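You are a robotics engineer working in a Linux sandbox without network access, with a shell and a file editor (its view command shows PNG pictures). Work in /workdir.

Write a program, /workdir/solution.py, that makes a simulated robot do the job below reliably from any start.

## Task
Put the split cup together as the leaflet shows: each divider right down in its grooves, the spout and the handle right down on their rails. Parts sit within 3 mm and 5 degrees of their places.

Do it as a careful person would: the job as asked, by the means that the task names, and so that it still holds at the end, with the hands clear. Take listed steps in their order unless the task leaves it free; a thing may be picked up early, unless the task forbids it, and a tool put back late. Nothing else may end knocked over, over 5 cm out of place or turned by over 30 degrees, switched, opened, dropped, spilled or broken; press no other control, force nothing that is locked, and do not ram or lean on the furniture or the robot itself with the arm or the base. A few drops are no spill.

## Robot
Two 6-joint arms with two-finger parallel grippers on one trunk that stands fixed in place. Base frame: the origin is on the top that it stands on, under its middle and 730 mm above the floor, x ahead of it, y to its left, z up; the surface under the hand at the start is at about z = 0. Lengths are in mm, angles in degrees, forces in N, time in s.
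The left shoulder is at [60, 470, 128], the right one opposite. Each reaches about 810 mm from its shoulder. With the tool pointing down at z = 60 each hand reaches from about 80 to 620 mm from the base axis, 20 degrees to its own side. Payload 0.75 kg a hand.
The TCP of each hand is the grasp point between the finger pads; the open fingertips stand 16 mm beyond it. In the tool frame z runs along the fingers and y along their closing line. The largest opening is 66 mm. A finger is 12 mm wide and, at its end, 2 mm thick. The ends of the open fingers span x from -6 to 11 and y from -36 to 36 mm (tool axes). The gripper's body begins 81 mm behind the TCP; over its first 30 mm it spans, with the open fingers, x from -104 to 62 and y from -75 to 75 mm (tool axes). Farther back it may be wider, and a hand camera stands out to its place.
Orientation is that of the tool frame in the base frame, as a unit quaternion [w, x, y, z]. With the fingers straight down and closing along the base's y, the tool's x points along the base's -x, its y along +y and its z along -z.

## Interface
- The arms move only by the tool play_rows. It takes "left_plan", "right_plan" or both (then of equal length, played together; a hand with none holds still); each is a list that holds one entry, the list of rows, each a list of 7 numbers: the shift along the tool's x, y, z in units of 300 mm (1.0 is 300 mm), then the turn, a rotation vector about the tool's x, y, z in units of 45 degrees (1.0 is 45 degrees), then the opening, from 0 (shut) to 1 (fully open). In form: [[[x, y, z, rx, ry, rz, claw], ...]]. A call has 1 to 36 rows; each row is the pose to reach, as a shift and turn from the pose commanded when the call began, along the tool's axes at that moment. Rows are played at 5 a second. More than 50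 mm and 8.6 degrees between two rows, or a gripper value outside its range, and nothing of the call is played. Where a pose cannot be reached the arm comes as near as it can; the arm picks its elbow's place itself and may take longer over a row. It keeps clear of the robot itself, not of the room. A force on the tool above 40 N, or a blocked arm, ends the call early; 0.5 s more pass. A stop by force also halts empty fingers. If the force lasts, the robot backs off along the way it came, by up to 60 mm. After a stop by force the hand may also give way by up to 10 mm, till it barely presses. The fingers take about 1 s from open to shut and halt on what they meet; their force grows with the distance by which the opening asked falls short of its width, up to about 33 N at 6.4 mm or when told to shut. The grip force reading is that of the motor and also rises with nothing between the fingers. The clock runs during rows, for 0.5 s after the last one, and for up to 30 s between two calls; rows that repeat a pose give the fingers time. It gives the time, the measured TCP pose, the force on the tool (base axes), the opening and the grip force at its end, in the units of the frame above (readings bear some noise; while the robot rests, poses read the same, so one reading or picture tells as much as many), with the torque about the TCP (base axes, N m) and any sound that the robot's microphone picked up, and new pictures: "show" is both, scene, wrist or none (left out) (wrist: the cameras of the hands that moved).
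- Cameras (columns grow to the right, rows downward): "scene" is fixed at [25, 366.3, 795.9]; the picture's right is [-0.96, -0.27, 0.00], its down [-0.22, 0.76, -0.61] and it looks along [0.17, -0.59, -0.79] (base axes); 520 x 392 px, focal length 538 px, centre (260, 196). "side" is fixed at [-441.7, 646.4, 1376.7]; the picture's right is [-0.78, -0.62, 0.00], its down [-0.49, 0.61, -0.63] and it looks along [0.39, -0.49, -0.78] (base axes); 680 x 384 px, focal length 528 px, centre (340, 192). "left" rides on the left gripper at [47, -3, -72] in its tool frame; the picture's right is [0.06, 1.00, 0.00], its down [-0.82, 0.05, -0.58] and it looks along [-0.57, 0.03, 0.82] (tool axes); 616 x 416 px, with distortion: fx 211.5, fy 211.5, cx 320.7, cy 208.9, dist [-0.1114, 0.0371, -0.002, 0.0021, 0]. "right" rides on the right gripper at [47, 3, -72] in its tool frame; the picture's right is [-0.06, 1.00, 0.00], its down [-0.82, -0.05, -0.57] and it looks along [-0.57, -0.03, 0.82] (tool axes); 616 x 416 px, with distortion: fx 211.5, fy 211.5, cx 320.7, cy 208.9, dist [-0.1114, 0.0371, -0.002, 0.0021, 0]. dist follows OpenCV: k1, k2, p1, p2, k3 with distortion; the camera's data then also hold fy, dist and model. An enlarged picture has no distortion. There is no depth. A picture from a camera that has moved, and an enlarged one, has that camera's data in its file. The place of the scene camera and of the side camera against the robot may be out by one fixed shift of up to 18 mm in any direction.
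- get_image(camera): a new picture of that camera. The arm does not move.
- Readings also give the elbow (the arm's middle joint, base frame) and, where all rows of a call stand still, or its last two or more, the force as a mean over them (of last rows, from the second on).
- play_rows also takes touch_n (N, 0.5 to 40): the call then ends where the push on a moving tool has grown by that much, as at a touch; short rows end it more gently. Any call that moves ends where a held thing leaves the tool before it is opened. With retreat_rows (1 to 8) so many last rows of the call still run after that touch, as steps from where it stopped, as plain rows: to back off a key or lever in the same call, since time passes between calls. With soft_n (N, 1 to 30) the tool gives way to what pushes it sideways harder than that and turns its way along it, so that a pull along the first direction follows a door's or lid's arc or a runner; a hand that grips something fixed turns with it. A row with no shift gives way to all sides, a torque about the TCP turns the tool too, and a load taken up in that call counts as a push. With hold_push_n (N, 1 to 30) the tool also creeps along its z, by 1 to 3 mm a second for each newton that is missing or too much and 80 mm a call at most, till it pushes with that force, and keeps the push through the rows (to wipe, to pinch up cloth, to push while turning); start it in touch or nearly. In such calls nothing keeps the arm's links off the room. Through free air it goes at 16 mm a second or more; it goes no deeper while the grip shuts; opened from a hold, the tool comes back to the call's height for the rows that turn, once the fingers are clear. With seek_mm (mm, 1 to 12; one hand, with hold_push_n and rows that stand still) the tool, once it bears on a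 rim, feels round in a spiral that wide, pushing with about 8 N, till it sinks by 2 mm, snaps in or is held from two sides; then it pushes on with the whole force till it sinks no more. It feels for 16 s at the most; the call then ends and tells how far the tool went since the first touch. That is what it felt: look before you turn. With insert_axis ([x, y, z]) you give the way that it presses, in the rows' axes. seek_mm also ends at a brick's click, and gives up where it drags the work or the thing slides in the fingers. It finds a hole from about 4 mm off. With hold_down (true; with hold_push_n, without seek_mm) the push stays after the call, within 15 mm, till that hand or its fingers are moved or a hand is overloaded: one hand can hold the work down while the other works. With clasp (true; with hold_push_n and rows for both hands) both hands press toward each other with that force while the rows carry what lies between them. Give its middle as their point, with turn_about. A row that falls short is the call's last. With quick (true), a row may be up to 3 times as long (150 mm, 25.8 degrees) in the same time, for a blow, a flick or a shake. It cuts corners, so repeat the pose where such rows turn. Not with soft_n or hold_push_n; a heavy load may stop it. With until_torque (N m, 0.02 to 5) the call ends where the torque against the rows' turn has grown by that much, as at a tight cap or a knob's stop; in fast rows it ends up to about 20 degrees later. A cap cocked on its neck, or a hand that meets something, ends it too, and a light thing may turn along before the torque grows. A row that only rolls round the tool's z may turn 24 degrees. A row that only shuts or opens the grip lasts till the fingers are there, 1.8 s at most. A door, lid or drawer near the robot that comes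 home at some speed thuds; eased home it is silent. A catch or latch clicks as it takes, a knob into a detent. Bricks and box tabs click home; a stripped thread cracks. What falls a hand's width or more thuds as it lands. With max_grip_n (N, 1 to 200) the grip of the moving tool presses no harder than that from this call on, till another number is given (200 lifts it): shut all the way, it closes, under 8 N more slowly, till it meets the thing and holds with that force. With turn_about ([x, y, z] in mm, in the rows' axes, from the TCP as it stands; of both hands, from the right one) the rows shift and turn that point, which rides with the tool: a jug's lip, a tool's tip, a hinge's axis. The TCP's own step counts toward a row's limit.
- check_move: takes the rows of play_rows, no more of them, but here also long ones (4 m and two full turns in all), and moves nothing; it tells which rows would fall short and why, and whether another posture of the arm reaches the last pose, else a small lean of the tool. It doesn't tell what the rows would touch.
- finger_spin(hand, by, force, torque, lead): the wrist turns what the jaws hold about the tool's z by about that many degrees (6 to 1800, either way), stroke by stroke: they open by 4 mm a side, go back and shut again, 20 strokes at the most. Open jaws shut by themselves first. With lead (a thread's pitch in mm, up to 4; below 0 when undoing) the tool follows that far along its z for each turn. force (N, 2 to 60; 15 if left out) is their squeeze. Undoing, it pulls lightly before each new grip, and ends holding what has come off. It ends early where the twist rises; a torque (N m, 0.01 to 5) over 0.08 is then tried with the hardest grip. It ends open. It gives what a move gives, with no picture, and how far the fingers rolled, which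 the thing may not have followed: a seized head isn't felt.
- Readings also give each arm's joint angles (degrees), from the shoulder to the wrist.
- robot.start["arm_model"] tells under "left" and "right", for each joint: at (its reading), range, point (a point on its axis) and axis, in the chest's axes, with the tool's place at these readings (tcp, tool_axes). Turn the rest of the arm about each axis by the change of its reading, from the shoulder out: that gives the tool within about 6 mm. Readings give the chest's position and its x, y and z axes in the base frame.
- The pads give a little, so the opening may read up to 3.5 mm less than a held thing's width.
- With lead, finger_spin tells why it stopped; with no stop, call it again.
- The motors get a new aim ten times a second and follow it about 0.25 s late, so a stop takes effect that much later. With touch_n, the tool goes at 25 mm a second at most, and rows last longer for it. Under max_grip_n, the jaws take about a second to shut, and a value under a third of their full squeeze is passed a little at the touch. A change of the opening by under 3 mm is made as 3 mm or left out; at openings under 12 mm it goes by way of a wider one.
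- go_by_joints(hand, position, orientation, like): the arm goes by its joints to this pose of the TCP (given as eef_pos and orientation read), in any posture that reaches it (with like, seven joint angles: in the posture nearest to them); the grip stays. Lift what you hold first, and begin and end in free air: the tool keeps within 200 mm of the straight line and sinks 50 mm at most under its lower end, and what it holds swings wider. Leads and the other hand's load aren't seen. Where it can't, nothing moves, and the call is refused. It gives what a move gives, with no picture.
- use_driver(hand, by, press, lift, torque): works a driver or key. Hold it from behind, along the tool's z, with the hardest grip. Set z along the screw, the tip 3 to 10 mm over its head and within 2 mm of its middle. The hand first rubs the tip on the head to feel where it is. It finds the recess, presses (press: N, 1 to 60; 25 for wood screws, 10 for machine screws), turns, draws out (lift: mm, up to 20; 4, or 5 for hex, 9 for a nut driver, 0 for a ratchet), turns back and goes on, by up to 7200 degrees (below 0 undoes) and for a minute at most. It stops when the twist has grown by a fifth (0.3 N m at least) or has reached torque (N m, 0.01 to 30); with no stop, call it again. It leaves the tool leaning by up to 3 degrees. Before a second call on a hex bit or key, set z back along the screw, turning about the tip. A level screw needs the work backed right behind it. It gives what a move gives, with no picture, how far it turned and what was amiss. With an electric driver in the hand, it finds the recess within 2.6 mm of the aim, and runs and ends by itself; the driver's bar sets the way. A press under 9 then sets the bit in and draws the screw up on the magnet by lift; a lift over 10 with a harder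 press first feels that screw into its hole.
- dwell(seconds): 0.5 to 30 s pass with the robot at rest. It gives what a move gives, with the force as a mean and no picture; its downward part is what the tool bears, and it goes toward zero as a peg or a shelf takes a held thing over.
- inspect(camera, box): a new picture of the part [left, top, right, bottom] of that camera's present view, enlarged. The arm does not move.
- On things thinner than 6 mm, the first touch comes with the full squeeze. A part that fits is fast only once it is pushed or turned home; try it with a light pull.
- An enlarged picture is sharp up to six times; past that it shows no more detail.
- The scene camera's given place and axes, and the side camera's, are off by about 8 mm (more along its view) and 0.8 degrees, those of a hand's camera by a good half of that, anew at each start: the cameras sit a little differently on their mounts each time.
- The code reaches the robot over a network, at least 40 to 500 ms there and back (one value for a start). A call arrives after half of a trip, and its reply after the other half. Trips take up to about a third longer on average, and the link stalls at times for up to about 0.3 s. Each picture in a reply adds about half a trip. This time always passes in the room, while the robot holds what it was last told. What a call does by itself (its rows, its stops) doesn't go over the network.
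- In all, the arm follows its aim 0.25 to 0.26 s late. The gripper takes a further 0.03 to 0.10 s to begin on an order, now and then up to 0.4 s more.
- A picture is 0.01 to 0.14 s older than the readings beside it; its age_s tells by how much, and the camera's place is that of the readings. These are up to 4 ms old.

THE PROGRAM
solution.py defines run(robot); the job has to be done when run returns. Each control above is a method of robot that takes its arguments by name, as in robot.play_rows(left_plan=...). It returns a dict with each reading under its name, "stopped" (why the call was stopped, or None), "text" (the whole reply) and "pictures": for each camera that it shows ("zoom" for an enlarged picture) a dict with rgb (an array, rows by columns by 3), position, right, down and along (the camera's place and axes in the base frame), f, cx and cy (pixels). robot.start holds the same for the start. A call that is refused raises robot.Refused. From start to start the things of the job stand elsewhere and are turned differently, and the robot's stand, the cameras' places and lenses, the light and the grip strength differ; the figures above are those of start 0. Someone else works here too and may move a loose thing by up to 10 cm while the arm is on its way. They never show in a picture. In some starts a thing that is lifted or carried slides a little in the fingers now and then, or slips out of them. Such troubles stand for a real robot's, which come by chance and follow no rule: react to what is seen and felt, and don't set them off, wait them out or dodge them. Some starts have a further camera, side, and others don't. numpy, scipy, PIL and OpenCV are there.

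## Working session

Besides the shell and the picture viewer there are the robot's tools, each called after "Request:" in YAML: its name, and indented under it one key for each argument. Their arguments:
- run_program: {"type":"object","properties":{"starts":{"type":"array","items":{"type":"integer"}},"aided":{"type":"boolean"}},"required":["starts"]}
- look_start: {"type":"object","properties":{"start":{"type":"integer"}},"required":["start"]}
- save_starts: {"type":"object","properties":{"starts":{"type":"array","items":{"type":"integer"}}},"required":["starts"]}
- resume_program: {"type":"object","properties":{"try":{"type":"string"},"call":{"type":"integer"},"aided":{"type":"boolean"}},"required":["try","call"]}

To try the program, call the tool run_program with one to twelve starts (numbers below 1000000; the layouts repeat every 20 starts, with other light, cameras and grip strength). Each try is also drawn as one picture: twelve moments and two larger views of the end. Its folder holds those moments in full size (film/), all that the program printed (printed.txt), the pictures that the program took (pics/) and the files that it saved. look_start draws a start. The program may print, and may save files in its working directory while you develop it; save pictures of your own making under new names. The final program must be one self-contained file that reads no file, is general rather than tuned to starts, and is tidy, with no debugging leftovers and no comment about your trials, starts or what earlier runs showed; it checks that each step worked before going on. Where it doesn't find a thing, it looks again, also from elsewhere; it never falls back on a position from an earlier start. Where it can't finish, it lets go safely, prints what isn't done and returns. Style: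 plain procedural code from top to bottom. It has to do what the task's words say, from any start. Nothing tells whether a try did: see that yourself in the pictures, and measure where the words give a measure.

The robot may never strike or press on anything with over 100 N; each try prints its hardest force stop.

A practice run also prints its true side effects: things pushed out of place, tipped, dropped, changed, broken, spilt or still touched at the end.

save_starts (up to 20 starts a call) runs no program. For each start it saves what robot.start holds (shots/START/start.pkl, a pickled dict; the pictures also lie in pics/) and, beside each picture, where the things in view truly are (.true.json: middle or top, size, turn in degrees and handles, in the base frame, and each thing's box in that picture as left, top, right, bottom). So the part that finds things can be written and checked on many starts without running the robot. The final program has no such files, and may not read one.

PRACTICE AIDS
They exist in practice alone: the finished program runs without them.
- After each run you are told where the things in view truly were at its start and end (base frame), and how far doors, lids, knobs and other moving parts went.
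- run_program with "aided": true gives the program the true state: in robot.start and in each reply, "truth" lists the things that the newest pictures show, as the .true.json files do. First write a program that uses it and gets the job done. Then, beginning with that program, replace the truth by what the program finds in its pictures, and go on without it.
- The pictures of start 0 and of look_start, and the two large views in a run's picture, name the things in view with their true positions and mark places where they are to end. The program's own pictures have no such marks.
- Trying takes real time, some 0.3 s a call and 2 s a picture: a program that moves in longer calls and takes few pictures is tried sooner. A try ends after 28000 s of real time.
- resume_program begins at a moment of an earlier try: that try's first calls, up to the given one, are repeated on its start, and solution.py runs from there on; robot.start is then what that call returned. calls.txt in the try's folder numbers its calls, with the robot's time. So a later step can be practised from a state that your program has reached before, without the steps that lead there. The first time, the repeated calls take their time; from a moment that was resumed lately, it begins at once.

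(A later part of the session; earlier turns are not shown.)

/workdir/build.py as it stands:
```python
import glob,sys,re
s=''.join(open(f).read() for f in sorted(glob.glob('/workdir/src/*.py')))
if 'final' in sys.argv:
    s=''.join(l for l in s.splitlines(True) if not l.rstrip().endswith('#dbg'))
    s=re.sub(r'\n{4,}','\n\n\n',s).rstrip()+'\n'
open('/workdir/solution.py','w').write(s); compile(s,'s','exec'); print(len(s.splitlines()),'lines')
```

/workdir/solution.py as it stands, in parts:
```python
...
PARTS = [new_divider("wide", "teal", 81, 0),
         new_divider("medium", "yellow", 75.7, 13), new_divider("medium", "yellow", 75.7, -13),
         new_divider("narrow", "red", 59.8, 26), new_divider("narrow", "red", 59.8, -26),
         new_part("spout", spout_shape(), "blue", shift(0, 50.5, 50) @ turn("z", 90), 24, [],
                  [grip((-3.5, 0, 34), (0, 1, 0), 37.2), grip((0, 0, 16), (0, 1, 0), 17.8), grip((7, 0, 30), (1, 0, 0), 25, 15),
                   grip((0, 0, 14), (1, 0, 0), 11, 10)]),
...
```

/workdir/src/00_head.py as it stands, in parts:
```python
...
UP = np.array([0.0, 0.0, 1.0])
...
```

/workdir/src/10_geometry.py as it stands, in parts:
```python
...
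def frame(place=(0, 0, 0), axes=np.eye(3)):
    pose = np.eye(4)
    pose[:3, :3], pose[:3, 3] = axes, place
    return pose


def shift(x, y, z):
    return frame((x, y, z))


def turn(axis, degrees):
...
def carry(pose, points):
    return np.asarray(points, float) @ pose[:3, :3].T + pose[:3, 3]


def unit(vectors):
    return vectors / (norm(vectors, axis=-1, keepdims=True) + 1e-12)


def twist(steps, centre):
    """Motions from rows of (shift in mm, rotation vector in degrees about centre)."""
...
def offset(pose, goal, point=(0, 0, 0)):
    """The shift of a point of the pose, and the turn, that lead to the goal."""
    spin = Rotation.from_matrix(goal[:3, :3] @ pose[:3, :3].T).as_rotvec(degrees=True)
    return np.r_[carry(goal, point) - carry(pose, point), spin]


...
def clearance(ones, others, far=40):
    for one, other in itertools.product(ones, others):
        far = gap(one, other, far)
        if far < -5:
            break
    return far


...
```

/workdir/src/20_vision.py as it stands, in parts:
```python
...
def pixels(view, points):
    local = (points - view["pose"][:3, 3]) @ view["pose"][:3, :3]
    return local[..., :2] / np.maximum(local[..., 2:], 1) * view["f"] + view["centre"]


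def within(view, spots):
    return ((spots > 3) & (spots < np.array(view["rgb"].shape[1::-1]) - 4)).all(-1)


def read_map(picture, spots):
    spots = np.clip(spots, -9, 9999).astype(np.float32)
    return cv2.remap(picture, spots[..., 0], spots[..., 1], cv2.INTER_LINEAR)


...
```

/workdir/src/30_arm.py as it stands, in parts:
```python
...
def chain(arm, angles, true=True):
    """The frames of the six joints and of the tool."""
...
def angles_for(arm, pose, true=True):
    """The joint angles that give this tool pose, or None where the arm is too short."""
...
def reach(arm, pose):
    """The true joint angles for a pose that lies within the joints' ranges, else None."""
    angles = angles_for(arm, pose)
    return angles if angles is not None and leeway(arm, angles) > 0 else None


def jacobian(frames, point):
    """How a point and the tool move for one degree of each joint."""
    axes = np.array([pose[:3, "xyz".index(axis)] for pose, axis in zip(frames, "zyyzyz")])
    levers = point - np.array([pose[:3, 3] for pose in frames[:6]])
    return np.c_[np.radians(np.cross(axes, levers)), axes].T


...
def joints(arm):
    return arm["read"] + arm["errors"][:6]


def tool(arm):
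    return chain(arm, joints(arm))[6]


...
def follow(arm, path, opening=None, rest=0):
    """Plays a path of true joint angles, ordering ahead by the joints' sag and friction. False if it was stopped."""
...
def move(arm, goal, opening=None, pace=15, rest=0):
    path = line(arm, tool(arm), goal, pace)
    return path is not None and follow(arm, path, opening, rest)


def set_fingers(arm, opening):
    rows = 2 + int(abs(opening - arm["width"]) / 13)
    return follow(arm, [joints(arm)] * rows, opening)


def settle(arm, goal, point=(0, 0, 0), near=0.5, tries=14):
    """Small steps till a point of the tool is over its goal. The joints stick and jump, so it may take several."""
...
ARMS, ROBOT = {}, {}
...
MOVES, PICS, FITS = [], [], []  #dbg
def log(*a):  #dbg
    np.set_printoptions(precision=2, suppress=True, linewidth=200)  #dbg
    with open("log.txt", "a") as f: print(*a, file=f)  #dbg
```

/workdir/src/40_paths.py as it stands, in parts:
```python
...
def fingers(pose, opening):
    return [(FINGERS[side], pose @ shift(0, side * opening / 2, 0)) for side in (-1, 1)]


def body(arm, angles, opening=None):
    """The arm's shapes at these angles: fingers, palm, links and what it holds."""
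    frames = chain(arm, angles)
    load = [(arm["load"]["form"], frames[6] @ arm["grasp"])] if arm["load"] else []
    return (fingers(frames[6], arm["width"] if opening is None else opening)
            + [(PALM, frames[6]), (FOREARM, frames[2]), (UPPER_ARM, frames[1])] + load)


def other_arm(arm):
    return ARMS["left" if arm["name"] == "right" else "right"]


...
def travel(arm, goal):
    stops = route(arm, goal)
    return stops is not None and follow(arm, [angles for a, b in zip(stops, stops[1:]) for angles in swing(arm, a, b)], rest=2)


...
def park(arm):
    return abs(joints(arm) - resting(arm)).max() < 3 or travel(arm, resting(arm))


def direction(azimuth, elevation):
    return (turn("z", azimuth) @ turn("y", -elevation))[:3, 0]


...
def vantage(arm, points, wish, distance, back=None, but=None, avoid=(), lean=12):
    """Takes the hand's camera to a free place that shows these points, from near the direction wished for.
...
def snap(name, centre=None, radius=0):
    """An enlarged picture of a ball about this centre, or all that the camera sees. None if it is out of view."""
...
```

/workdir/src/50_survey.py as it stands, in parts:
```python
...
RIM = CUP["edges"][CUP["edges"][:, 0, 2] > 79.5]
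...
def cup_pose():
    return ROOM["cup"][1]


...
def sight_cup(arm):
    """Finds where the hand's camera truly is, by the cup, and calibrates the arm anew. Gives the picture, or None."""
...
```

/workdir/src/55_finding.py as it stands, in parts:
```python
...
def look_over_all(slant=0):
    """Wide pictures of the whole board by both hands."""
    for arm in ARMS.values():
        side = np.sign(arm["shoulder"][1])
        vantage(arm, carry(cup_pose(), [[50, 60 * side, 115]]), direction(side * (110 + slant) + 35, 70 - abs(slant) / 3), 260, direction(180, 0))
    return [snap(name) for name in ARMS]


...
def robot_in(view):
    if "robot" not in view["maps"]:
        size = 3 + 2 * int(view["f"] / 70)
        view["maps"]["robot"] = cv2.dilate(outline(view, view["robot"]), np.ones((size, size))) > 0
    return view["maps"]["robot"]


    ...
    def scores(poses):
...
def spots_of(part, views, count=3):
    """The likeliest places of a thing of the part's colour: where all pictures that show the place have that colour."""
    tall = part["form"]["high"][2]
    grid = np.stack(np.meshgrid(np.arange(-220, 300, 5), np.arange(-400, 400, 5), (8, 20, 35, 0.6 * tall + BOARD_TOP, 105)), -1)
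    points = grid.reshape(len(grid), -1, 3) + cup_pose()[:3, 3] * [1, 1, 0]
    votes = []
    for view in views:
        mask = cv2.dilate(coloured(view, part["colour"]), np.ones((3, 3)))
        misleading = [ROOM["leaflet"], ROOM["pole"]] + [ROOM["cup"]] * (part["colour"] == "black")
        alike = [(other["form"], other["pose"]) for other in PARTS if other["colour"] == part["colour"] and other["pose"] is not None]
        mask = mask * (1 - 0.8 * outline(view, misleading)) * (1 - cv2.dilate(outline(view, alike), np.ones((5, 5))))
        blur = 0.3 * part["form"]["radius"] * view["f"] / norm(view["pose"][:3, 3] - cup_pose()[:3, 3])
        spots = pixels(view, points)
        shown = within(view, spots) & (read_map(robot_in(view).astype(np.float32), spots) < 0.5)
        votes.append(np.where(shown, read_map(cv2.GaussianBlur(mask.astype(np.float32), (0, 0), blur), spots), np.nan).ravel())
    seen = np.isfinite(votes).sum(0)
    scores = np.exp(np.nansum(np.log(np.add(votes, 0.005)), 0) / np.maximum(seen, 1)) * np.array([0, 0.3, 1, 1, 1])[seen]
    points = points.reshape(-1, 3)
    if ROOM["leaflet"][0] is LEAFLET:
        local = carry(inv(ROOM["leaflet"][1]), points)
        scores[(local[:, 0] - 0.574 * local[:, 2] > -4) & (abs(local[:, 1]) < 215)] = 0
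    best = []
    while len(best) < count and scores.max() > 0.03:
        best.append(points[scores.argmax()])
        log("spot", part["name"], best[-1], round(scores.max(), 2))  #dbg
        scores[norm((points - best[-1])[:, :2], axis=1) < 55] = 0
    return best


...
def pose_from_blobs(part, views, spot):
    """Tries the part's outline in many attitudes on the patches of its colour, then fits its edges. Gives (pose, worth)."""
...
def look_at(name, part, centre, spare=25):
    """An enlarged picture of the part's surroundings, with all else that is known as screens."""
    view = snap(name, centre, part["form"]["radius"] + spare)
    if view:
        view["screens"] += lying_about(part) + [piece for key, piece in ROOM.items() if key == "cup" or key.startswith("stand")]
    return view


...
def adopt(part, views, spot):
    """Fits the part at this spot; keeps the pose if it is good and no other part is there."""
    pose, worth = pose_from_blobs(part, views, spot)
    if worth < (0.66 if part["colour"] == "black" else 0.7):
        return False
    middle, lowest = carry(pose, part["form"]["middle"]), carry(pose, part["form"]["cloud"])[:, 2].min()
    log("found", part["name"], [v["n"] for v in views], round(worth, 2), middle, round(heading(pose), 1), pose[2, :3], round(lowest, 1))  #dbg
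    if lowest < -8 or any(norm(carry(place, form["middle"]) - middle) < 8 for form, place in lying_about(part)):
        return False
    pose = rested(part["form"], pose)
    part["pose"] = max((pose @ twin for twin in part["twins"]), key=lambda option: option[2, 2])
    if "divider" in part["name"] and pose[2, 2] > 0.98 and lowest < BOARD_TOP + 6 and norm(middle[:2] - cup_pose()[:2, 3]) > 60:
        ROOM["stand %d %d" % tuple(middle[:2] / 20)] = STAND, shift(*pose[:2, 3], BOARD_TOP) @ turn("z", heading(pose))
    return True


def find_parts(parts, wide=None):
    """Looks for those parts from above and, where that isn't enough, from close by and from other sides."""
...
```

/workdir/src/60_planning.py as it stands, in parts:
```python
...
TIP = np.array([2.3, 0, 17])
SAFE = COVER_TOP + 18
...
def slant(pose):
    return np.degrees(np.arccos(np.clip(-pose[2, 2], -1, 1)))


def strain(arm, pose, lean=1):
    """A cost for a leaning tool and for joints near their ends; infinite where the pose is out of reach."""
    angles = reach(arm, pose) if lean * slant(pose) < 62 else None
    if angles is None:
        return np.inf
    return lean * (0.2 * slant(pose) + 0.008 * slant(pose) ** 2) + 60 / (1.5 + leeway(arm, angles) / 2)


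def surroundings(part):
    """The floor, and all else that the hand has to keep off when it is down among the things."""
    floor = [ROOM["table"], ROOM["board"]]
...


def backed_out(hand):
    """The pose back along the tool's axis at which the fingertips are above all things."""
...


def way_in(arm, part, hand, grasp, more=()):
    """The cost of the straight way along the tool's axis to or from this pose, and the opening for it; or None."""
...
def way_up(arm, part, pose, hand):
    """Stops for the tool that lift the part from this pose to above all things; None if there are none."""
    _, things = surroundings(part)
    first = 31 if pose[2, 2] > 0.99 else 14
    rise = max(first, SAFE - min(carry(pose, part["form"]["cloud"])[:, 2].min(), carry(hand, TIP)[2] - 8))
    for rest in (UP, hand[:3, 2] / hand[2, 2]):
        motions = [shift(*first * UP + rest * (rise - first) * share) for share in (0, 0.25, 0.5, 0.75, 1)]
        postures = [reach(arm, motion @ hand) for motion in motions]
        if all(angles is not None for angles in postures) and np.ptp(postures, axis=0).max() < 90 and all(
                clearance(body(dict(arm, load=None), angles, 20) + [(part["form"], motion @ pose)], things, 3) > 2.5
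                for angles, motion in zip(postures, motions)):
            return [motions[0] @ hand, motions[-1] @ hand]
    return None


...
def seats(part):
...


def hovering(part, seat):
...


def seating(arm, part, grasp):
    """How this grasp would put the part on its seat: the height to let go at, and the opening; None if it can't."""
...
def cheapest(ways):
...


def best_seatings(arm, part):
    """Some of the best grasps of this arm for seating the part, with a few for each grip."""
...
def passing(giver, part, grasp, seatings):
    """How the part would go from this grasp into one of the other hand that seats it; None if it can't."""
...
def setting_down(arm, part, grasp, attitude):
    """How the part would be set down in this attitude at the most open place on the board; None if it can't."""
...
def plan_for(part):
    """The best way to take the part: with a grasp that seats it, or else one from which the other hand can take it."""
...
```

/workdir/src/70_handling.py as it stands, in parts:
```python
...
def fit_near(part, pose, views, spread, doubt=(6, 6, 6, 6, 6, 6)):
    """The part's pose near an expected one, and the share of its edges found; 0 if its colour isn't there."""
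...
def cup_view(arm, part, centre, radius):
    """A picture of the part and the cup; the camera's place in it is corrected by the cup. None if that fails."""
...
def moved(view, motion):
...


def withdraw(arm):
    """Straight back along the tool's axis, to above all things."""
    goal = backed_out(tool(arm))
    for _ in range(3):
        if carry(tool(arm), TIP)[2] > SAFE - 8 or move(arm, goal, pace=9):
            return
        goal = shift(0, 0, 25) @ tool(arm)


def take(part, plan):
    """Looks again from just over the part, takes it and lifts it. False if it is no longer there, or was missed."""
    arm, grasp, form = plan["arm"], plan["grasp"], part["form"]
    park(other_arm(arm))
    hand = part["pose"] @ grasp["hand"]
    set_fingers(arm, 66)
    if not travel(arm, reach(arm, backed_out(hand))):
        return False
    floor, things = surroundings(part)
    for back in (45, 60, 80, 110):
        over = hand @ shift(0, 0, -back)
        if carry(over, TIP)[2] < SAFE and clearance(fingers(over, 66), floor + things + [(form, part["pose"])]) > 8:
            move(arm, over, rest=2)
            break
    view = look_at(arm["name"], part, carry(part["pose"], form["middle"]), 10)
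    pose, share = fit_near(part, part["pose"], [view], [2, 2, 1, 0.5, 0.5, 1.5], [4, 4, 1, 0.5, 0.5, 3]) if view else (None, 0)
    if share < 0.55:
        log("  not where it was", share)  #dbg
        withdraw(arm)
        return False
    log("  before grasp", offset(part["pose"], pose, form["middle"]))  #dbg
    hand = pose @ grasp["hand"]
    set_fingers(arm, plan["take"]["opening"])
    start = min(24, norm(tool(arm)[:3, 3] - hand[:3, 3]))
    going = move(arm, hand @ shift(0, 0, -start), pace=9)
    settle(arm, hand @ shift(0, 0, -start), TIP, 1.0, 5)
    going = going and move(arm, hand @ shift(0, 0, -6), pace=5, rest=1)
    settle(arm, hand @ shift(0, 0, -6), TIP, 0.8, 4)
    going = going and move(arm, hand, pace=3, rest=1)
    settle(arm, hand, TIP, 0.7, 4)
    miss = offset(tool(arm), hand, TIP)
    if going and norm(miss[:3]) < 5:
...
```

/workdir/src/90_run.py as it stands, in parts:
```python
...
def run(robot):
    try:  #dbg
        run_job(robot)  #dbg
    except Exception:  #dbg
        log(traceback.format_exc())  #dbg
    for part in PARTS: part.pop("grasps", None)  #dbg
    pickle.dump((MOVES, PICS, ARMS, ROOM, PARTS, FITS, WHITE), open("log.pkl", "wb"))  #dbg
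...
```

```bash
cd /workdir && python - <<'EOF'
def sub(f,a,b):
    s=open(f).read(); assert a in s,(f,a); open(f,'w').write(s.replace(a,b,1))
sub('src/60_planning.py','''    for rest in (UP, hand[:3, 2] / hand[2, 2]):''','''    near = min(2, clearance([(part["form"], pose)], things, 3) - 0.5)
    for rest in (UP, hand[:3, 2] / hand[2, 2]):''')
sub('src/60_planning.py','''                clearance(body(dict(arm, load=None), angles, 20) + [(part["form"], motion @ pose)], things, 3) > 2.5
''','''                clearance(body(dict(arm, load=None), angles, 10), things, 3) > 1.5
                and clearance([(part["form"], motion @ pose)], things, 3) > near
''')
sub('src/55_finding.py','''    return [snap(name) for name in ARMS]
''','''    for arm in ARMS.values():
        sight_cup(arm)
    return [snap(name) for name in ARMS]
''')
sub('src/55_finding.py','''    points = points.reshape(-1, 3)
''','''    points = points.reshape(-1, 3)
    for arm in ARMS.values():
        scores[norm((points - arm["shoulder"])[:, :2], axis=1) < 145] = 0
''')
sub('src/55_finding.py','''    if lowest < -8 or any(''','''    spots = [pixels(view, carry(pose, part["form"]["cloud"])) for view in views]
    shown = max((within(view, at) & (read_map(robot_in(view) * np.float32(1), at[None])[0] < 0.5)).mean() for view, at in zip(views, spots))
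    if lowest < -8 or shown < 0.75 or any(''')
s=open('src/70_handling.py').read()
head=s[:s.index('def withdraw(arm):')]
open('src/70_handling.py','w').write(head+'''def withdraw(arm):
    """Straight back along the tool's axis, to above all things."""
    if not move(arm, backed_out(tool(arm)), pace=9):
        for _ in range(6):
            if carry(tool(arm), TIP)[2] < SAFE - 8:
                move(arm, shift(0, 0, 25) @ tool(arm), pace=9)


def let_go(arm, opening):
    set_fingers(arm, opening)
    follow(arm, [joints(arm)])
    arm["load"] = None
    withdraw(arm)


def holds(arm):
    """Whether the shut fingers still have something between them."""
    follow(arm, [joints(arm)] * 5)
    if arm["width"] < 0.8:
        log("  nothing in the fingers", arm["width"])  #dbg
        arm["load"] = None
    return arm["load"] is not None


def close_on(arm, part, pose, grasp, opening, more=()):
    """Looks again from just in front of the part and shuts the fingers on it. False if it has gone, or was missed."""
    form, hand = part["form"], pose @ grasp["hand"]
    floor, things = surroundings(part)
    if not travel(arm, reach(arm, backed_out(hand))):
        return False
    for back in (45, 60, 80, 110):
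        over = hand @ shift(0, 0, -back)
        if clearance(fingers(over, 66), floor + things + list(more) + [(form, pose)]) > 8:
            move(arm, over, rest=2)
            set_fingers(arm, 66)
            break
    view = look_at(arm["name"], part, carry(pose, form["middle"]), 10)
    spread, doubt = ([2] * 6, [4] * 6) if more else ([2.5, 2.5, 1, 1, 1, 2], [4, 4, 1, 1, 1, 3])
    seen, share = fit_near(part, pose, [view], spread, doubt) if view else (None, 0)
    if share < 0.55:
        log("  not where it was", share)  #dbg
        withdraw(arm)
        return False
    log("  before grasp", offset(pose, seen, form["middle"]))  #dbg
    hand = twist(offset(pose, seen, form["middle"]) * ([1] * 6 if more else [1, 1, 1, 0, 0, 1]), carry(pose, form["middle"])) @ hand
    going = set_fingers(arm, opening)
    for back, pace, near in ((24, 9, 1.0), (7, 5, 0.8), (0, 3, 0.7)):
        going = going and move(arm, hand @ shift(0, 0, -back), pace=pace, rest=1)
        if going:
            settle(arm, hand @ shift(0, 0, -back), TIP, near, 5)
    miss = offset(tool(arm), hand, TIP)
    if going and grasp["bite"] < 5 and not more:
        follow(arm, [angles_for(arm, shift(0, 0, -2.5) @ hand)] * 2)
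    if going and norm(miss[:3]) < 5:
        set_fingers(arm, 0)
        follow(arm, [joints(arm)] * 3)
    log("  grasp miss", miss, "width", arm["width"], "of", grasp["width"], arm["force"])  #dbg
    if not max(0.8, grasp["width"] - 7) < arm["width"] < grasp["width"] + 3:
        let_go(arm, opening)
        return False
    slip = carry(inv(tool(arm)), carry(hand, TIP)) - TIP
    arm["load"], arm["grasp"], arm["hold"] = part, shift(slip[0], 0, slip[2]) @ inv(grasp["hand"]), grasp
    return True


def take(part, plan):
    """Takes the part from where it lies and lifts it above all things."""
    arm, (first, last) = plan["arm"], plan["lift"]
    park(other_arm(arm))
    if close_on(arm, part, part["pose"], plan["grasp"], plan["opening"]):
        correction = shift(*tool(arm)[:2, 3] - (plan["pose"] @ plan["grasp"]["hand"])[:2, 3], 0)
        if not (move(arm, correction @ first, pace=5) and move(arm, last, pace=12)):
            withdraw(arm)
    part["pose"] = None


def held_pose(arm):
    return tool(arm) @ arm["grasp"]


def measure_in_hand(arm, part, sights, spread):
    """Updates where the part sits in the fingers. sights: pictures, each with the tool's pose at its time."""
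    views = [moved(view, tool(arm) @ inv(then)) for view, then in sights if view]
    if not views:
        return False
    expected = held_pose(arm)
    pose, share = fit_near(part, expected, views, spread)
    if share < 0.6:
        pose, share = pose_from_blobs(part, views, carry(expected, part["form"]["middle"]))
        if share < 0.66:
            return False
        pose = min((pose @ twin for twin in part["twins"]), key=lambda option: norm(offset(expected, option)[3:]))
    log("  in hand", round(share, 2), offset(expected, pose))  #dbg
    arm["grasp"] = inv(tool(arm)) @ pose
    arm["hold"] = dict(arm["hold"], hand=inv(arm["grasp"]))
    return True


def hand_over(giver, part, way):
    """The other hand looks at the part, takes it in the air, and the first lets go. True if that was done."""
    taker = other_arm(giver)
    set_fingers(taker, 66)
    park(taker)
    if not travel(giver, reach(giver, way["meeting"] @ giver["hold"]["hand"])):
        return False
    points, sights = carry(held_pose(giver), part["form"]["cloud"][::20]), []
    for turn_by in (-35, 35):
        wish = turn("z", turn_by)[:3, :3] @ -(way["meeting"] @ way["grasp"]["hand"])[:3, 2]
        if vantage(taker, points, unit(wish * [1, 1, 0.3]), 200):
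            sights.append((look_at(taker["name"], part, points.mean(0)), tool(giver)))
    if not measure_in_hand(giver, part, sights, [3, 3, 3, 4, 4, 4]):
        return False
    holder = body(dict(giver, load=None), joints(giver))
    comes = way_in(taker, part, held_pose(giver) @ way["grasp"]["hand"], way["grasp"], holder)
    log("  hand over", comes, way["grasp"]["width"], way["letting go"])  #dbg
    if not comes or not close_on(taker, part, held_pose(giver), way["grasp"], comes[1], holder):
        return False
    let_go(giver, way["letting go"])
    park(giver)
    return True


def set_down(arm, part):
    """Sets the held part on an open place of the board, as it was taken or as it hangs now, and lets go."""
    park(other_arm(arm))
    for attitude in (part["taken as"], held_pose(arm)):
        way = setting_down(arm, part, arm["hold"], attitude)
        if way and travel(arm, reach(arm, way["lift"][1])):
            hand = way["pose"] @ arm["hold"]["hand"]
            move(arm, way["lift"][0], pace=12)
            move(arm, shift(0, 0, 4) @ hand, pace=5)
            settle(arm, shift(0, 0, 4) @ hand, TIP, 1.5, 4)
            move(arm, shift(0, 0, -1) @ hand, pace=2, rest=1)
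            let_go(arm, way["opening"])
            return True
    return False


def watch_points(part, pose):
    return np.r_[carry(pose, part["form"]["cloud"][::len(part["form"]["cloud"]) // 30]), carry(cup_pose(), RIM[::24, 0] + UP)]


def look_at_cup(arm, part, pose):
    points = watch_points(part, pose)
    centre = (points.min(0) + points.max(0)) / 2
    return cup_view(arm, part, centre, norm(points - centre, axis=1).max() + 6)


def watch(arm, part, pose, turn_by, avoid=()):
    """A picture of the part at this pose, with the cup's rim, by this arm from a side of its choice."""
    azimuth = np.sign(arm["shoulder"][1]) * (90 + turn_by)
    if vantage(arm, watch_points(part, pose), direction(azimuth, 38), 205, but=part, avoid=avoid):
        return look_at_cup(arm, part, pose)
    return None


def foot(part, seat):
    """The point of the part that goes in first."""
    return carry(inv(seat), seats(part)[0][:3, 3])


def lower(arm, part, seat, short):
    """Leads the part into its groove or onto its rail, and down. Gives how far above its seat it stays."""
    lead = carry(arm["grasp"], foot(part, seat))

    def height():
        return (carry(tool(arm), lead) - carry(seat, foot(part, seat)))[2]

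    frames = chain(arm, joints(arm))
    drop = jacobian(frames, carry(frames[6], lead))[2, 1]
    follow(arm, [joints(arm) + np.eye(6)[1] * (part["entry"] - 8 - height()) / drop * share for share in (0.25, 0.5, 0.75, 1, 1)])
    log("    entered", round(height(), 1), offset(held_pose(arm), seat, foot(part, seat)), arm["force"])  #dbg
    stalls = 0
    while height() > short + 1.5 and stalls < 2 and not arm["stopped"]:
        before = height()
        step = min(6 if before > part["entry"] - 12 else 12, before - short)
        move(arm, shift(0, 0, before - step - 3 * stalls) @ seat @ inv(arm["grasp"]), pace=4, rest=1)
        stalls = stalls + 1 if before - height() < 0.3 * step else 0
        log("    down", round(height(), 1), offset(held_pose(arm), seat, foot(part, seat)), arm["force"], arm["width"])  #dbg
    return height()


def line_up(arm, part, seat):
    """Brings the held part to just over its groove or rail; one for a rail passes the rim a little outside."""
    lead, hand = carry(arm["grasp"], foot(part, seat)), seat @ inv(arm["grasp"])
    outward = unit(part["seat"][:3, 3] * [0, 1, 0]) @ cup_pose()[:3, :3].T
    over_rim = max(part["entry"] + 7, 89 - part["seat"][2, 3])
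    going = move(arm, shift(*2.5 * outward) @ hovering(part, seat) @ inv(arm["grasp"]))
    for height in sorted({over_rim, part["entry"] + 7}, reverse=True):
        goal = shift(*height * UP + 2.5 * outward) @ hand
        going = going and move(arm, goal, pace=7, rest=1)
        if going:
            settle(arm, goal, lead, 1.0, 4)
    goal = shift(*(part["entry"] + 4) * UP + 0.4 * outward) @ hand
    if going:
        settle(arm, goal, lead, 0.8, 5)
    return going, 0.4 * outward


def put_in(arm, part, way, variety):
    """Takes the held part over its seat, measures it in the fingers and lowers it. True once it is let go there."""
    eye, seat = other_arm(arm), way["seat"]
    over = hovering(part, seat) @ arm["hold"]["hand"]
    if not travel(arm, reach(arm, over)) and not (park(eye) and travel(arm, reach(arm, over))):
        return False
    reserved = [piece for share in (0, 0.5, 1) for piece in body(arm, angles_for(arm, shift(0, 0, share * (seat[2, 3] - hovering(part, seat)[2, 3])) @ over), 50)]
    sights = [(watch(eye, part, held_pose(arm), turn_by + variety, reserved), tool(arm)) for turn_by in (60, 0)]
    way = measure_in_hand(arm, part, sights, [2, 2, 2, 3, 3, 3]) and seating(arm, part, arm["hold"])
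    if not way or norm(offset(way["seat"], seat)[3:]) > 1:
        log("  not measured, or can't seat", way)  #dbg
        return False
    going, aside = line_up(arm, part, seat)
    before, last = arm["grasp"], going and look_at_cup(eye, part, held_pose(arm))
    if last and measure_in_hand(arm, part, [(last, tool(arm))], [1, 1, 1, 1, 1, 1]):
        slid = offset(tool(arm) @ before, held_pose(arm), foot(part, seat))
        going = norm(slid[:3]) < 2.5 and norm(slid[3:]) < 2
        if going:
            arm["grasp"] = twist(slid / 2, carry(tool(arm) @ before, foot(part, seat))) @ tool(arm) @ before
            arm["grasp"] = inv(tool(arm)) @ arm["grasp"]
    if going:
        settle(arm, shift(*(part["entry"] + 3.5) * UP + aside) @ seat @ inv(arm["grasp"]), carry(arm["grasp"], foot(part, seat)))
        if lower(arm, part, seat, way["short"]) < max(way["short"] + 6, part["entry"] - 20):
            let_go(arm, way["opening"])
            return True
    move(arm, shift(0, 0, SAFE - carry(held_pose(arm), foot(part, seat))[2]) @ tool(arm), pace=7, rest=2)
    return False


def how_it_sits(part, eye):
    """The part's pose at or over its seat, or None if it isn't there."""
    seat = seats(part)[0]
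    park(other_arm(eye))
    for turns in ((0, 60), (-30, 30)):
        views = list(filter(None, (watch(eye, part, shift(0, 0, 12) @ seat, turn_by) for turn_by in turns)))
        fits = [fit_near(part, shift(0, 0, height) @ seat, views, [0.5, 0.5, 4, 0.5, 0.5, 0.5]) for height in (0, 10, 22) if views]
        pose, share = max(fits, key=lambda result: result[1], default=(seat, 0))
        log("  sits", part["name"], round(share, 2), offset(seat, pose, part["form"]["middle"]))  #dbg
        if share > 0.6:
            return pose
    return None


def at_seat(part, pose, higher=0):
    """Whether the part is on its seat, or in line with it and at most so much higher."""
    error = offset(seats(part)[0], pose, part["form"]["middle"])
    return norm(error[:2]) < 2.2 and -2.2 < error[2] < 2.2 + higher and norm(error[3:]) < 4


def press_down(part, pose):
    """Pushes a part that stands too high down to its seat, with the shut fingertips."""
    top = {"spout": (0, 0, 30), "handle": (4, 0, 52)}.get(part["name"], (0, 0, 93))
    ways = [(strain(arm, hand), arm, hand) for arm in ARMS.values() for hand in (
        frame(carry(seats(part)[0], top)) @ turn("z", azimuth) @ turn("y", 180 - lean) @ turn("z", spin - azimuth) @ shift(*-TIP)
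        for azimuth in range(0, 360, 45) for lean in (0, 10, 20) for spin in (0, 90, 180, 270))]
    high = pose[2, 3] - seats(part)[0][2, 3]
    for _, arm, hand in sorted((way for way in ways if way[0] < np.inf), key=lambda way: way[0]):
        over = reach(arm, shift(0, 0, max(high + 15, SAFE - carry(hand, TIP)[2])) @ hand)
        if over is not None and way_in(arm, part, hand, {"width": 0, "spares": [2]}) and park(other_arm(arm)):
            set_fingers(arm, 0)
            if travel(arm, over) and move(arm, shift(0, 0, high + 4) @ hand, pace=7):
                settle(arm, shift(0, 0, high + 4) @ hand, TIP)
                move(arm, shift(0, 0, -5) @ hand, pace=3, rest=2)
            move(arm, chain(arm, over)[6], pace=7)
            return


def check_seat(part, eye):
    """Looks whether the part sits right down, presses it down if it doesn't, and notes where it is."""
    pose = how_it_sits(part, eye)
    if pose is not None and not at_seat(part, pose) and at_seat(part, pose, part["entry"] - 8):
        press_down(part, pose)
        pose = how_it_sits(part, eye)
    part["seated"] = pose is not None and at_seat(part, pose)
    part["pose"] = seats(part)[0] if part["seated"] else pose


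def go_on_with(arm, part, failures):
    """The next thing to do with a held part: to put it in, to pass it to the other hand, or to set it down."""
    way = seating(arm, part, arm["hold"]) if failures < 4 else None
    if way is None or way["cost"] + arm["hold"]["cost"] > 140:
        other = passing(arm, part, arm["hold"], best_seatings(other_arm(arm), part))
        way = cheapest([other, way and dict(way, cost=way["cost"] + arm["hold"]["cost"])])
    log("NEXT", arm["name"], way and {k: v for k, v in way.items() if k in ("cost", "short", "opening", "letting go")}, "t", MOVES[-1][1])  #dbg
    if way is None or failures > 6:
        return set_down(arm, part)
    if "meeting" in way:
        return hand_over(arm, part, way)
    if not put_in(arm, part, way, (0, 20, -20, 10)[failures]):
        return False
    check_seat(part, other_arm(arm))
    return True


def holder():
    return next((arm for arm in ARMS.values() if arm["load"]), None)


def fit_part(part):
    """One step of the leaflet, tried till it holds. True if the part sits in its place."""
    failures = 0
    for _ in range(24):
        arm = holder()
        if part["seated"]:
            break
        if arm and holds(arm):
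            failures = 0 if go_on_with(arm, part, failures) else failures + 1
        elif arm:
            set_fingers(arm, 66)
            withdraw(arm)
            find_parts([other for other in PARTS if not other["seated"]])
        elif part["pose"] is not None or find_parts([part]):
            plan, failures = plan_for(part), 0
            log("PLAN", part["name"], plan and (plan["arm"]["name"], round(plan["cost"]), "w", plan["grasp"]["width"], "bite", round(plan["grasp"]["bite"]), "slant", round(slant(part["pose"] @ plan["grasp"]["hand"])), "open", plan["opening"], plan["then"] and list(plan["then"])[1]), "t", MOVES[-1][1], "cpu", round(time.process_time()))  #dbg
            if plan is None:
                break
            part["taken as"] = part["pose"]
            take(part, plan)
        else:
            break
    return part["seated"]
''')
sub('src/90_run.py','''    for arm in ARMS.values():
        park(arm)
    missing''','''    for arm in ARMS.values():
        if arm["load"]:
            set_down(arm, arm["load"])
        park(arm)
    missing''')
sub('src/70_handling.py','''            arm["grasp"] = twist(slid / 2, carry(tool(arm) @ before, foot(part, seat))) @ tool(arm) @ before
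            arm["grasp"] = inv(tool(arm)) @ arm["grasp"]
''','''            arm["grasp"] = inv(tool(arm)) @ twist(-slid / 3, carry(held_pose(arm), foot(part, seat))) @ held_pose(arm)
''')
sub('src/90_run.py','''    for part in PARTS: part.pop("grasps", None)  #dbg''','''    for part in PARTS: part.pop("grasps", None)  #dbg''')
EOF
python build.py; grep -n "WEIGHED" src/*.py
```

```text
1715 lines
```

Request:
run_program:
  starts: [3,10,8,0]
  aided: true

```text
start 3: the program ran to its end; ended at 1134 s after 520 calls; force stops 0; side effects: none; picture: runs/012_start3/film.png
truly, at the start (base frame, mm): narrow divider middle [170.0, -185.0, 58.0], turned -90.0 degrees; medium divider middle [316.0, 160.0, 58.0], turned -90.0 degrees; wide divider middle [170.0, 85.0, 58.0], turned -90.0 degrees; medium divider middle [246.0, -260.0, 58.0], turned -90.0 degrees; narrow divider middle [245.0, 160.0, 58.0], turned -90.0 degrees; cup handle middle [356.0, -78.0, 37.0], turned -53.0 degrees; pouring spout middle [358.0, 52.0, 31.0], turned -120.0 degrees; split cup middle [220.0, -50.0, 51.0], turned -90.0 degrees; split cup leaflet middle [503.0, -63.0, 133.0], turned -89.0 degrees; cup parts board middle [240.0, -50.0, 18.0], turned -90.0 degrees; yellow poured coaster middle [375.0, 485.0, 4.0], turned -97.0 degrees; purple poured coaster middle [215.0, 495.0, 4.0], turned -86.0 degrees
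truly, at the end (base frame, mm): narrow divider middle [246.0, -49.0, 62.0], turned -90.0 degrees; medium divider middle [233.0, -50.0, 62.0], turned -90.0 degrees; wide divider middle [220.0, -51.0, 62.0], turned -90.0 degrees; medium divider middle [207.0, -51.0, 62.0], turned -90.0 degrees; narrow divider middle [194.0, -50.0, 62.0], turned -90.0 degrees; cup handle middle [221.0, -118.0, 55.0], turned -90.0 degrees; pouring spout middle [220.0, 7.0, 81.0], turned 90.0 degrees; purple poured coaster middle [215.0, 495.0, 4.0], turned -86.0 degrees; yellow poured coaster middle [375.0, 485.0, 4.0], turned -97.0 degrees; orange poured coaster middle [225.0, -590.0, 4.0], turned -93.0 degrees; blue poured coaster middle [385.0, -600.0, 4.0], turned -84.0 degrees; green poured coaster middle [535.0, 500.0, 4.0], turned -88.0 degrees; split cup middle [220.0, -50.0, 51.0], turned -90.0 degrees; red poured coaster middle [545.0, -585.0, 4.0], turned -95.0 degrees
The cup is put together.

start 10: the program ran to its end; ended at 834 s after 344 calls; force stops 0; side effects: none; picture: runs/012_start10/film.png
truly, at the start (base frame, mm): narrow divider middle [270.0, -235.0, 58.0], turned -90.0 degrees; medium divider middle [416.0, 110.0, 58.0], turned -90.0 degrees; wide divider middle [270.0, 35.0, 58.0], turned -90.0 degrees; medium divider middle [346.0, -310.0, 58.0], turned -90.0 degrees; narrow divider middle [345.0, 110.0, 58.0], turned -90.0 degrees; cup handle middle [433.0, -204.0, 37.0], turned -61.0 degrees; pouring spout middle [489.0, -21.0, 11.0], turned 67.0 degrees; split cup middle [320.0, -100.0, 51.0], turned -90.0 degrees; cup parts board middle [340.0, -100.0, 18.0], turned -90.0 degrees; split cup leaflet middle [609.0,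 -158.0, 133.0], turned -88.0 degrees
truly, at the end (base frame, mm): narrow divider middle [422.0, -269.0, 13.0], turned 179.0 degrees; medium divider middle [308.0, -101.0, 62.0], turned -90.0 degrees; wide divider middle [321.0, -101.0, 62.0], turned -90.0 degrees; medium divider middle [334.0, -101.0, 62.0], turned 90.0 degrees; narrow divider middle [347.0, -101.0, 62.0], turned -90.0 degrees; cup handle middle [433.0, -204.0, 37.0], turned -61.0 degrees; pouring spout middle [489.0, -21.0, 11.0], turned 67.0 degrees; purple poured coaster middle [315.0, 445.0, 4.0], turned -86.0 degrees; yellow poured coaster middle [475.0, 435.0, 4.0], turned -97.0 degrees; orange poured coaster middle [325.0, -640.0, 4.0], turned -93.0 degrees; split cup middle [321.0, -101.0, 51.0], turned -90.0 degrees; cup parts board middle [340.0, -100.0, 18.0], turned -90.0 degrees; blue poured coaster middle [485.0, -650.0, 4.0], turned -84.0 degrees
Not done, as the narrow divider couldn't be fitted. Still out: narrow divider, spout, handle.

start 8: the program ran to its end; ended at 804 s after 312 calls; force stops 0; side effects: none; picture: runs/012_start8/film.png
truly, at the start (base frame, mm): narrow divider middle [220.0, -235.0, 58.0], turned -90.0 degrees; medium divider middle [366.0, 110.0, 58.0], turned -90.0 degrees; wide divider middle [220.0, 35.0, 58.0], turned -90.0 degrees; medium divider middle [296.0, -310.0, 58.0], turned -90.0 degrees; narrow divider middle [295.0, 110.0, 58.0], turned -90.0 degrees; cup handle middle [452.0, -165.0, 10.0], turned 88.0 degrees; pouring spout middle [408.0, 9.0, 31.0], turned -2.0 degrees; split cup middle [270.0, -100.0, 51.0], turned -90.0 degrees; cup parts board middle [290.0, -100.0, 18.0], turned -90.0 degrees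; split cup leaflet middle [574.0, -29.0, 133.0], turned -88.0 degrees; yellow poured coaster middle [425.0, 435.0, 4.0], turned -97.0 degrees; purple poured coaster middle [265.0, 445.0, 4.0], turned -86.0 degrees
truly, at the end (base frame, mm): narrow divider middle [420.0, -268.0, 11.0], turned -125.0 degrees; medium divider middle [282.0, -99.0, 62.0], turned -90.0 degrees; wide divider middle [269.0, -99.0, 62.0], turned -90.0 degrees; medium divider middle [256.0, -99.0, 62.0], turned -90.0 degrees; narrow divider middle [295.0, 110.0, 58.0], turned -90.0 degrees; cup handle middle [452.0, -165.0, 10.0], turned 88.0 degrees; pouring spout middle [407.0, 9.0, 31.0], turned -2.0 degrees; purple poured coaster middle [265.0, 445.0, 4.0], turned -86.0 degrees; yellow poured coaster middle [425.0, 435.0, 4.0], turned -97.0 degrees; orange poured coaster middle [275.0, -640.0, 4.0], turned -93.0 degrees; split cup middle [269.0, -99.0, 51.0], turned -90.0 degrees; blue poured coaster middle [435.0, -650.0, 4.0], turned -84.0 degrees; cup parts board middle [290.0, -100.0, 18.0], turned -90.0 degrees; green poured coaster middle [585.0, 450.0, 4.0], turned -88.0 degrees
Not done, as the narrow divider couldn't be fitted. Still out: narrow divider, narrow divider, spout, handle.

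start 0: the program ran to its end; ended at 1257 s after 566 calls; force stops 0; side effects: none; picture: runs/012_start0/film.png
truly, at the start (base frame, mm): narrow divider middle [170.0, -235.0, 58.0], turned -90.0 degrees; medium divider middle [316.0, 110.0, 58.0], turned -90.0 degrees; wide divider middle [170.0, 35.0, 58.0], turned -90.0 degrees; medium divider middle [246.0, -310.0, 58.0], turned -90.0 degrees; narrow divider middle [245.0, 110.0, 58.0], turned -90.0 degrees; cup handle middle [321.0, -168.0, 37.0], turned 57.0 degrees; pouring spout middle [388.0, -9.0, 13.0], turned -164.0 degrees; split cup middle [220.0, -100.0, 51.0], turned -90.0 degrees; split cup leaflet middle [508.0, -66.0, 133.0], turned -90.0 degrees; cup parts board middle [240.0, -100.0, 18.0], turned -90.0 degrees; yellow poured coaster middle [375.0, 435.0, 4.0], turned -97.0 degrees; purple poured coaster middle [215.0, 445.0, 4.0], turned -86.0 degrees
truly, at the end (base frame, mm): narrow divider middle [245.0, -100.0, 62.0], turned -90.0 degrees; medium divider middle [206.0, -100.0, 62.0], turned -90.0 degrees; wide divider middle [219.0, -100.0, 62.0], turned -90.0 degrees; medium divider middle [233.0, -100.0, 62.0], turned -90.0 degrees; narrow divider middle [193.0, -101.0, 62.0], turned -90.0 degrees; cup handle middle [219.0, -168.0, 55.0], turned -90.0 degrees; pouring spout middle [220.0, -44.0, 81.0], turned 90.0 degrees; purple poured coaster middle [215.0, 445.0, 4.0], turned -86.0 degrees; yellow poured coaster middle [375.0, 435.0, 4.0], turned -97.0 degrees; orange poured coaster middle [225.0, -640.0, 4.0], turned -93.0 degrees; split cup middle [219.0, -101.0, 51.0], turned -90.0 degrees; green poured coaster middle [535.0, 450.0, 4.0], turned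 -88.0 degrees; blue poured coaster middle [385.0, -650.0, 4.0], turned -84.0 degrees; cup parts board middle [240.0, -100.0, 18.0], turned -90.0 degrees
The cup is put together.
```

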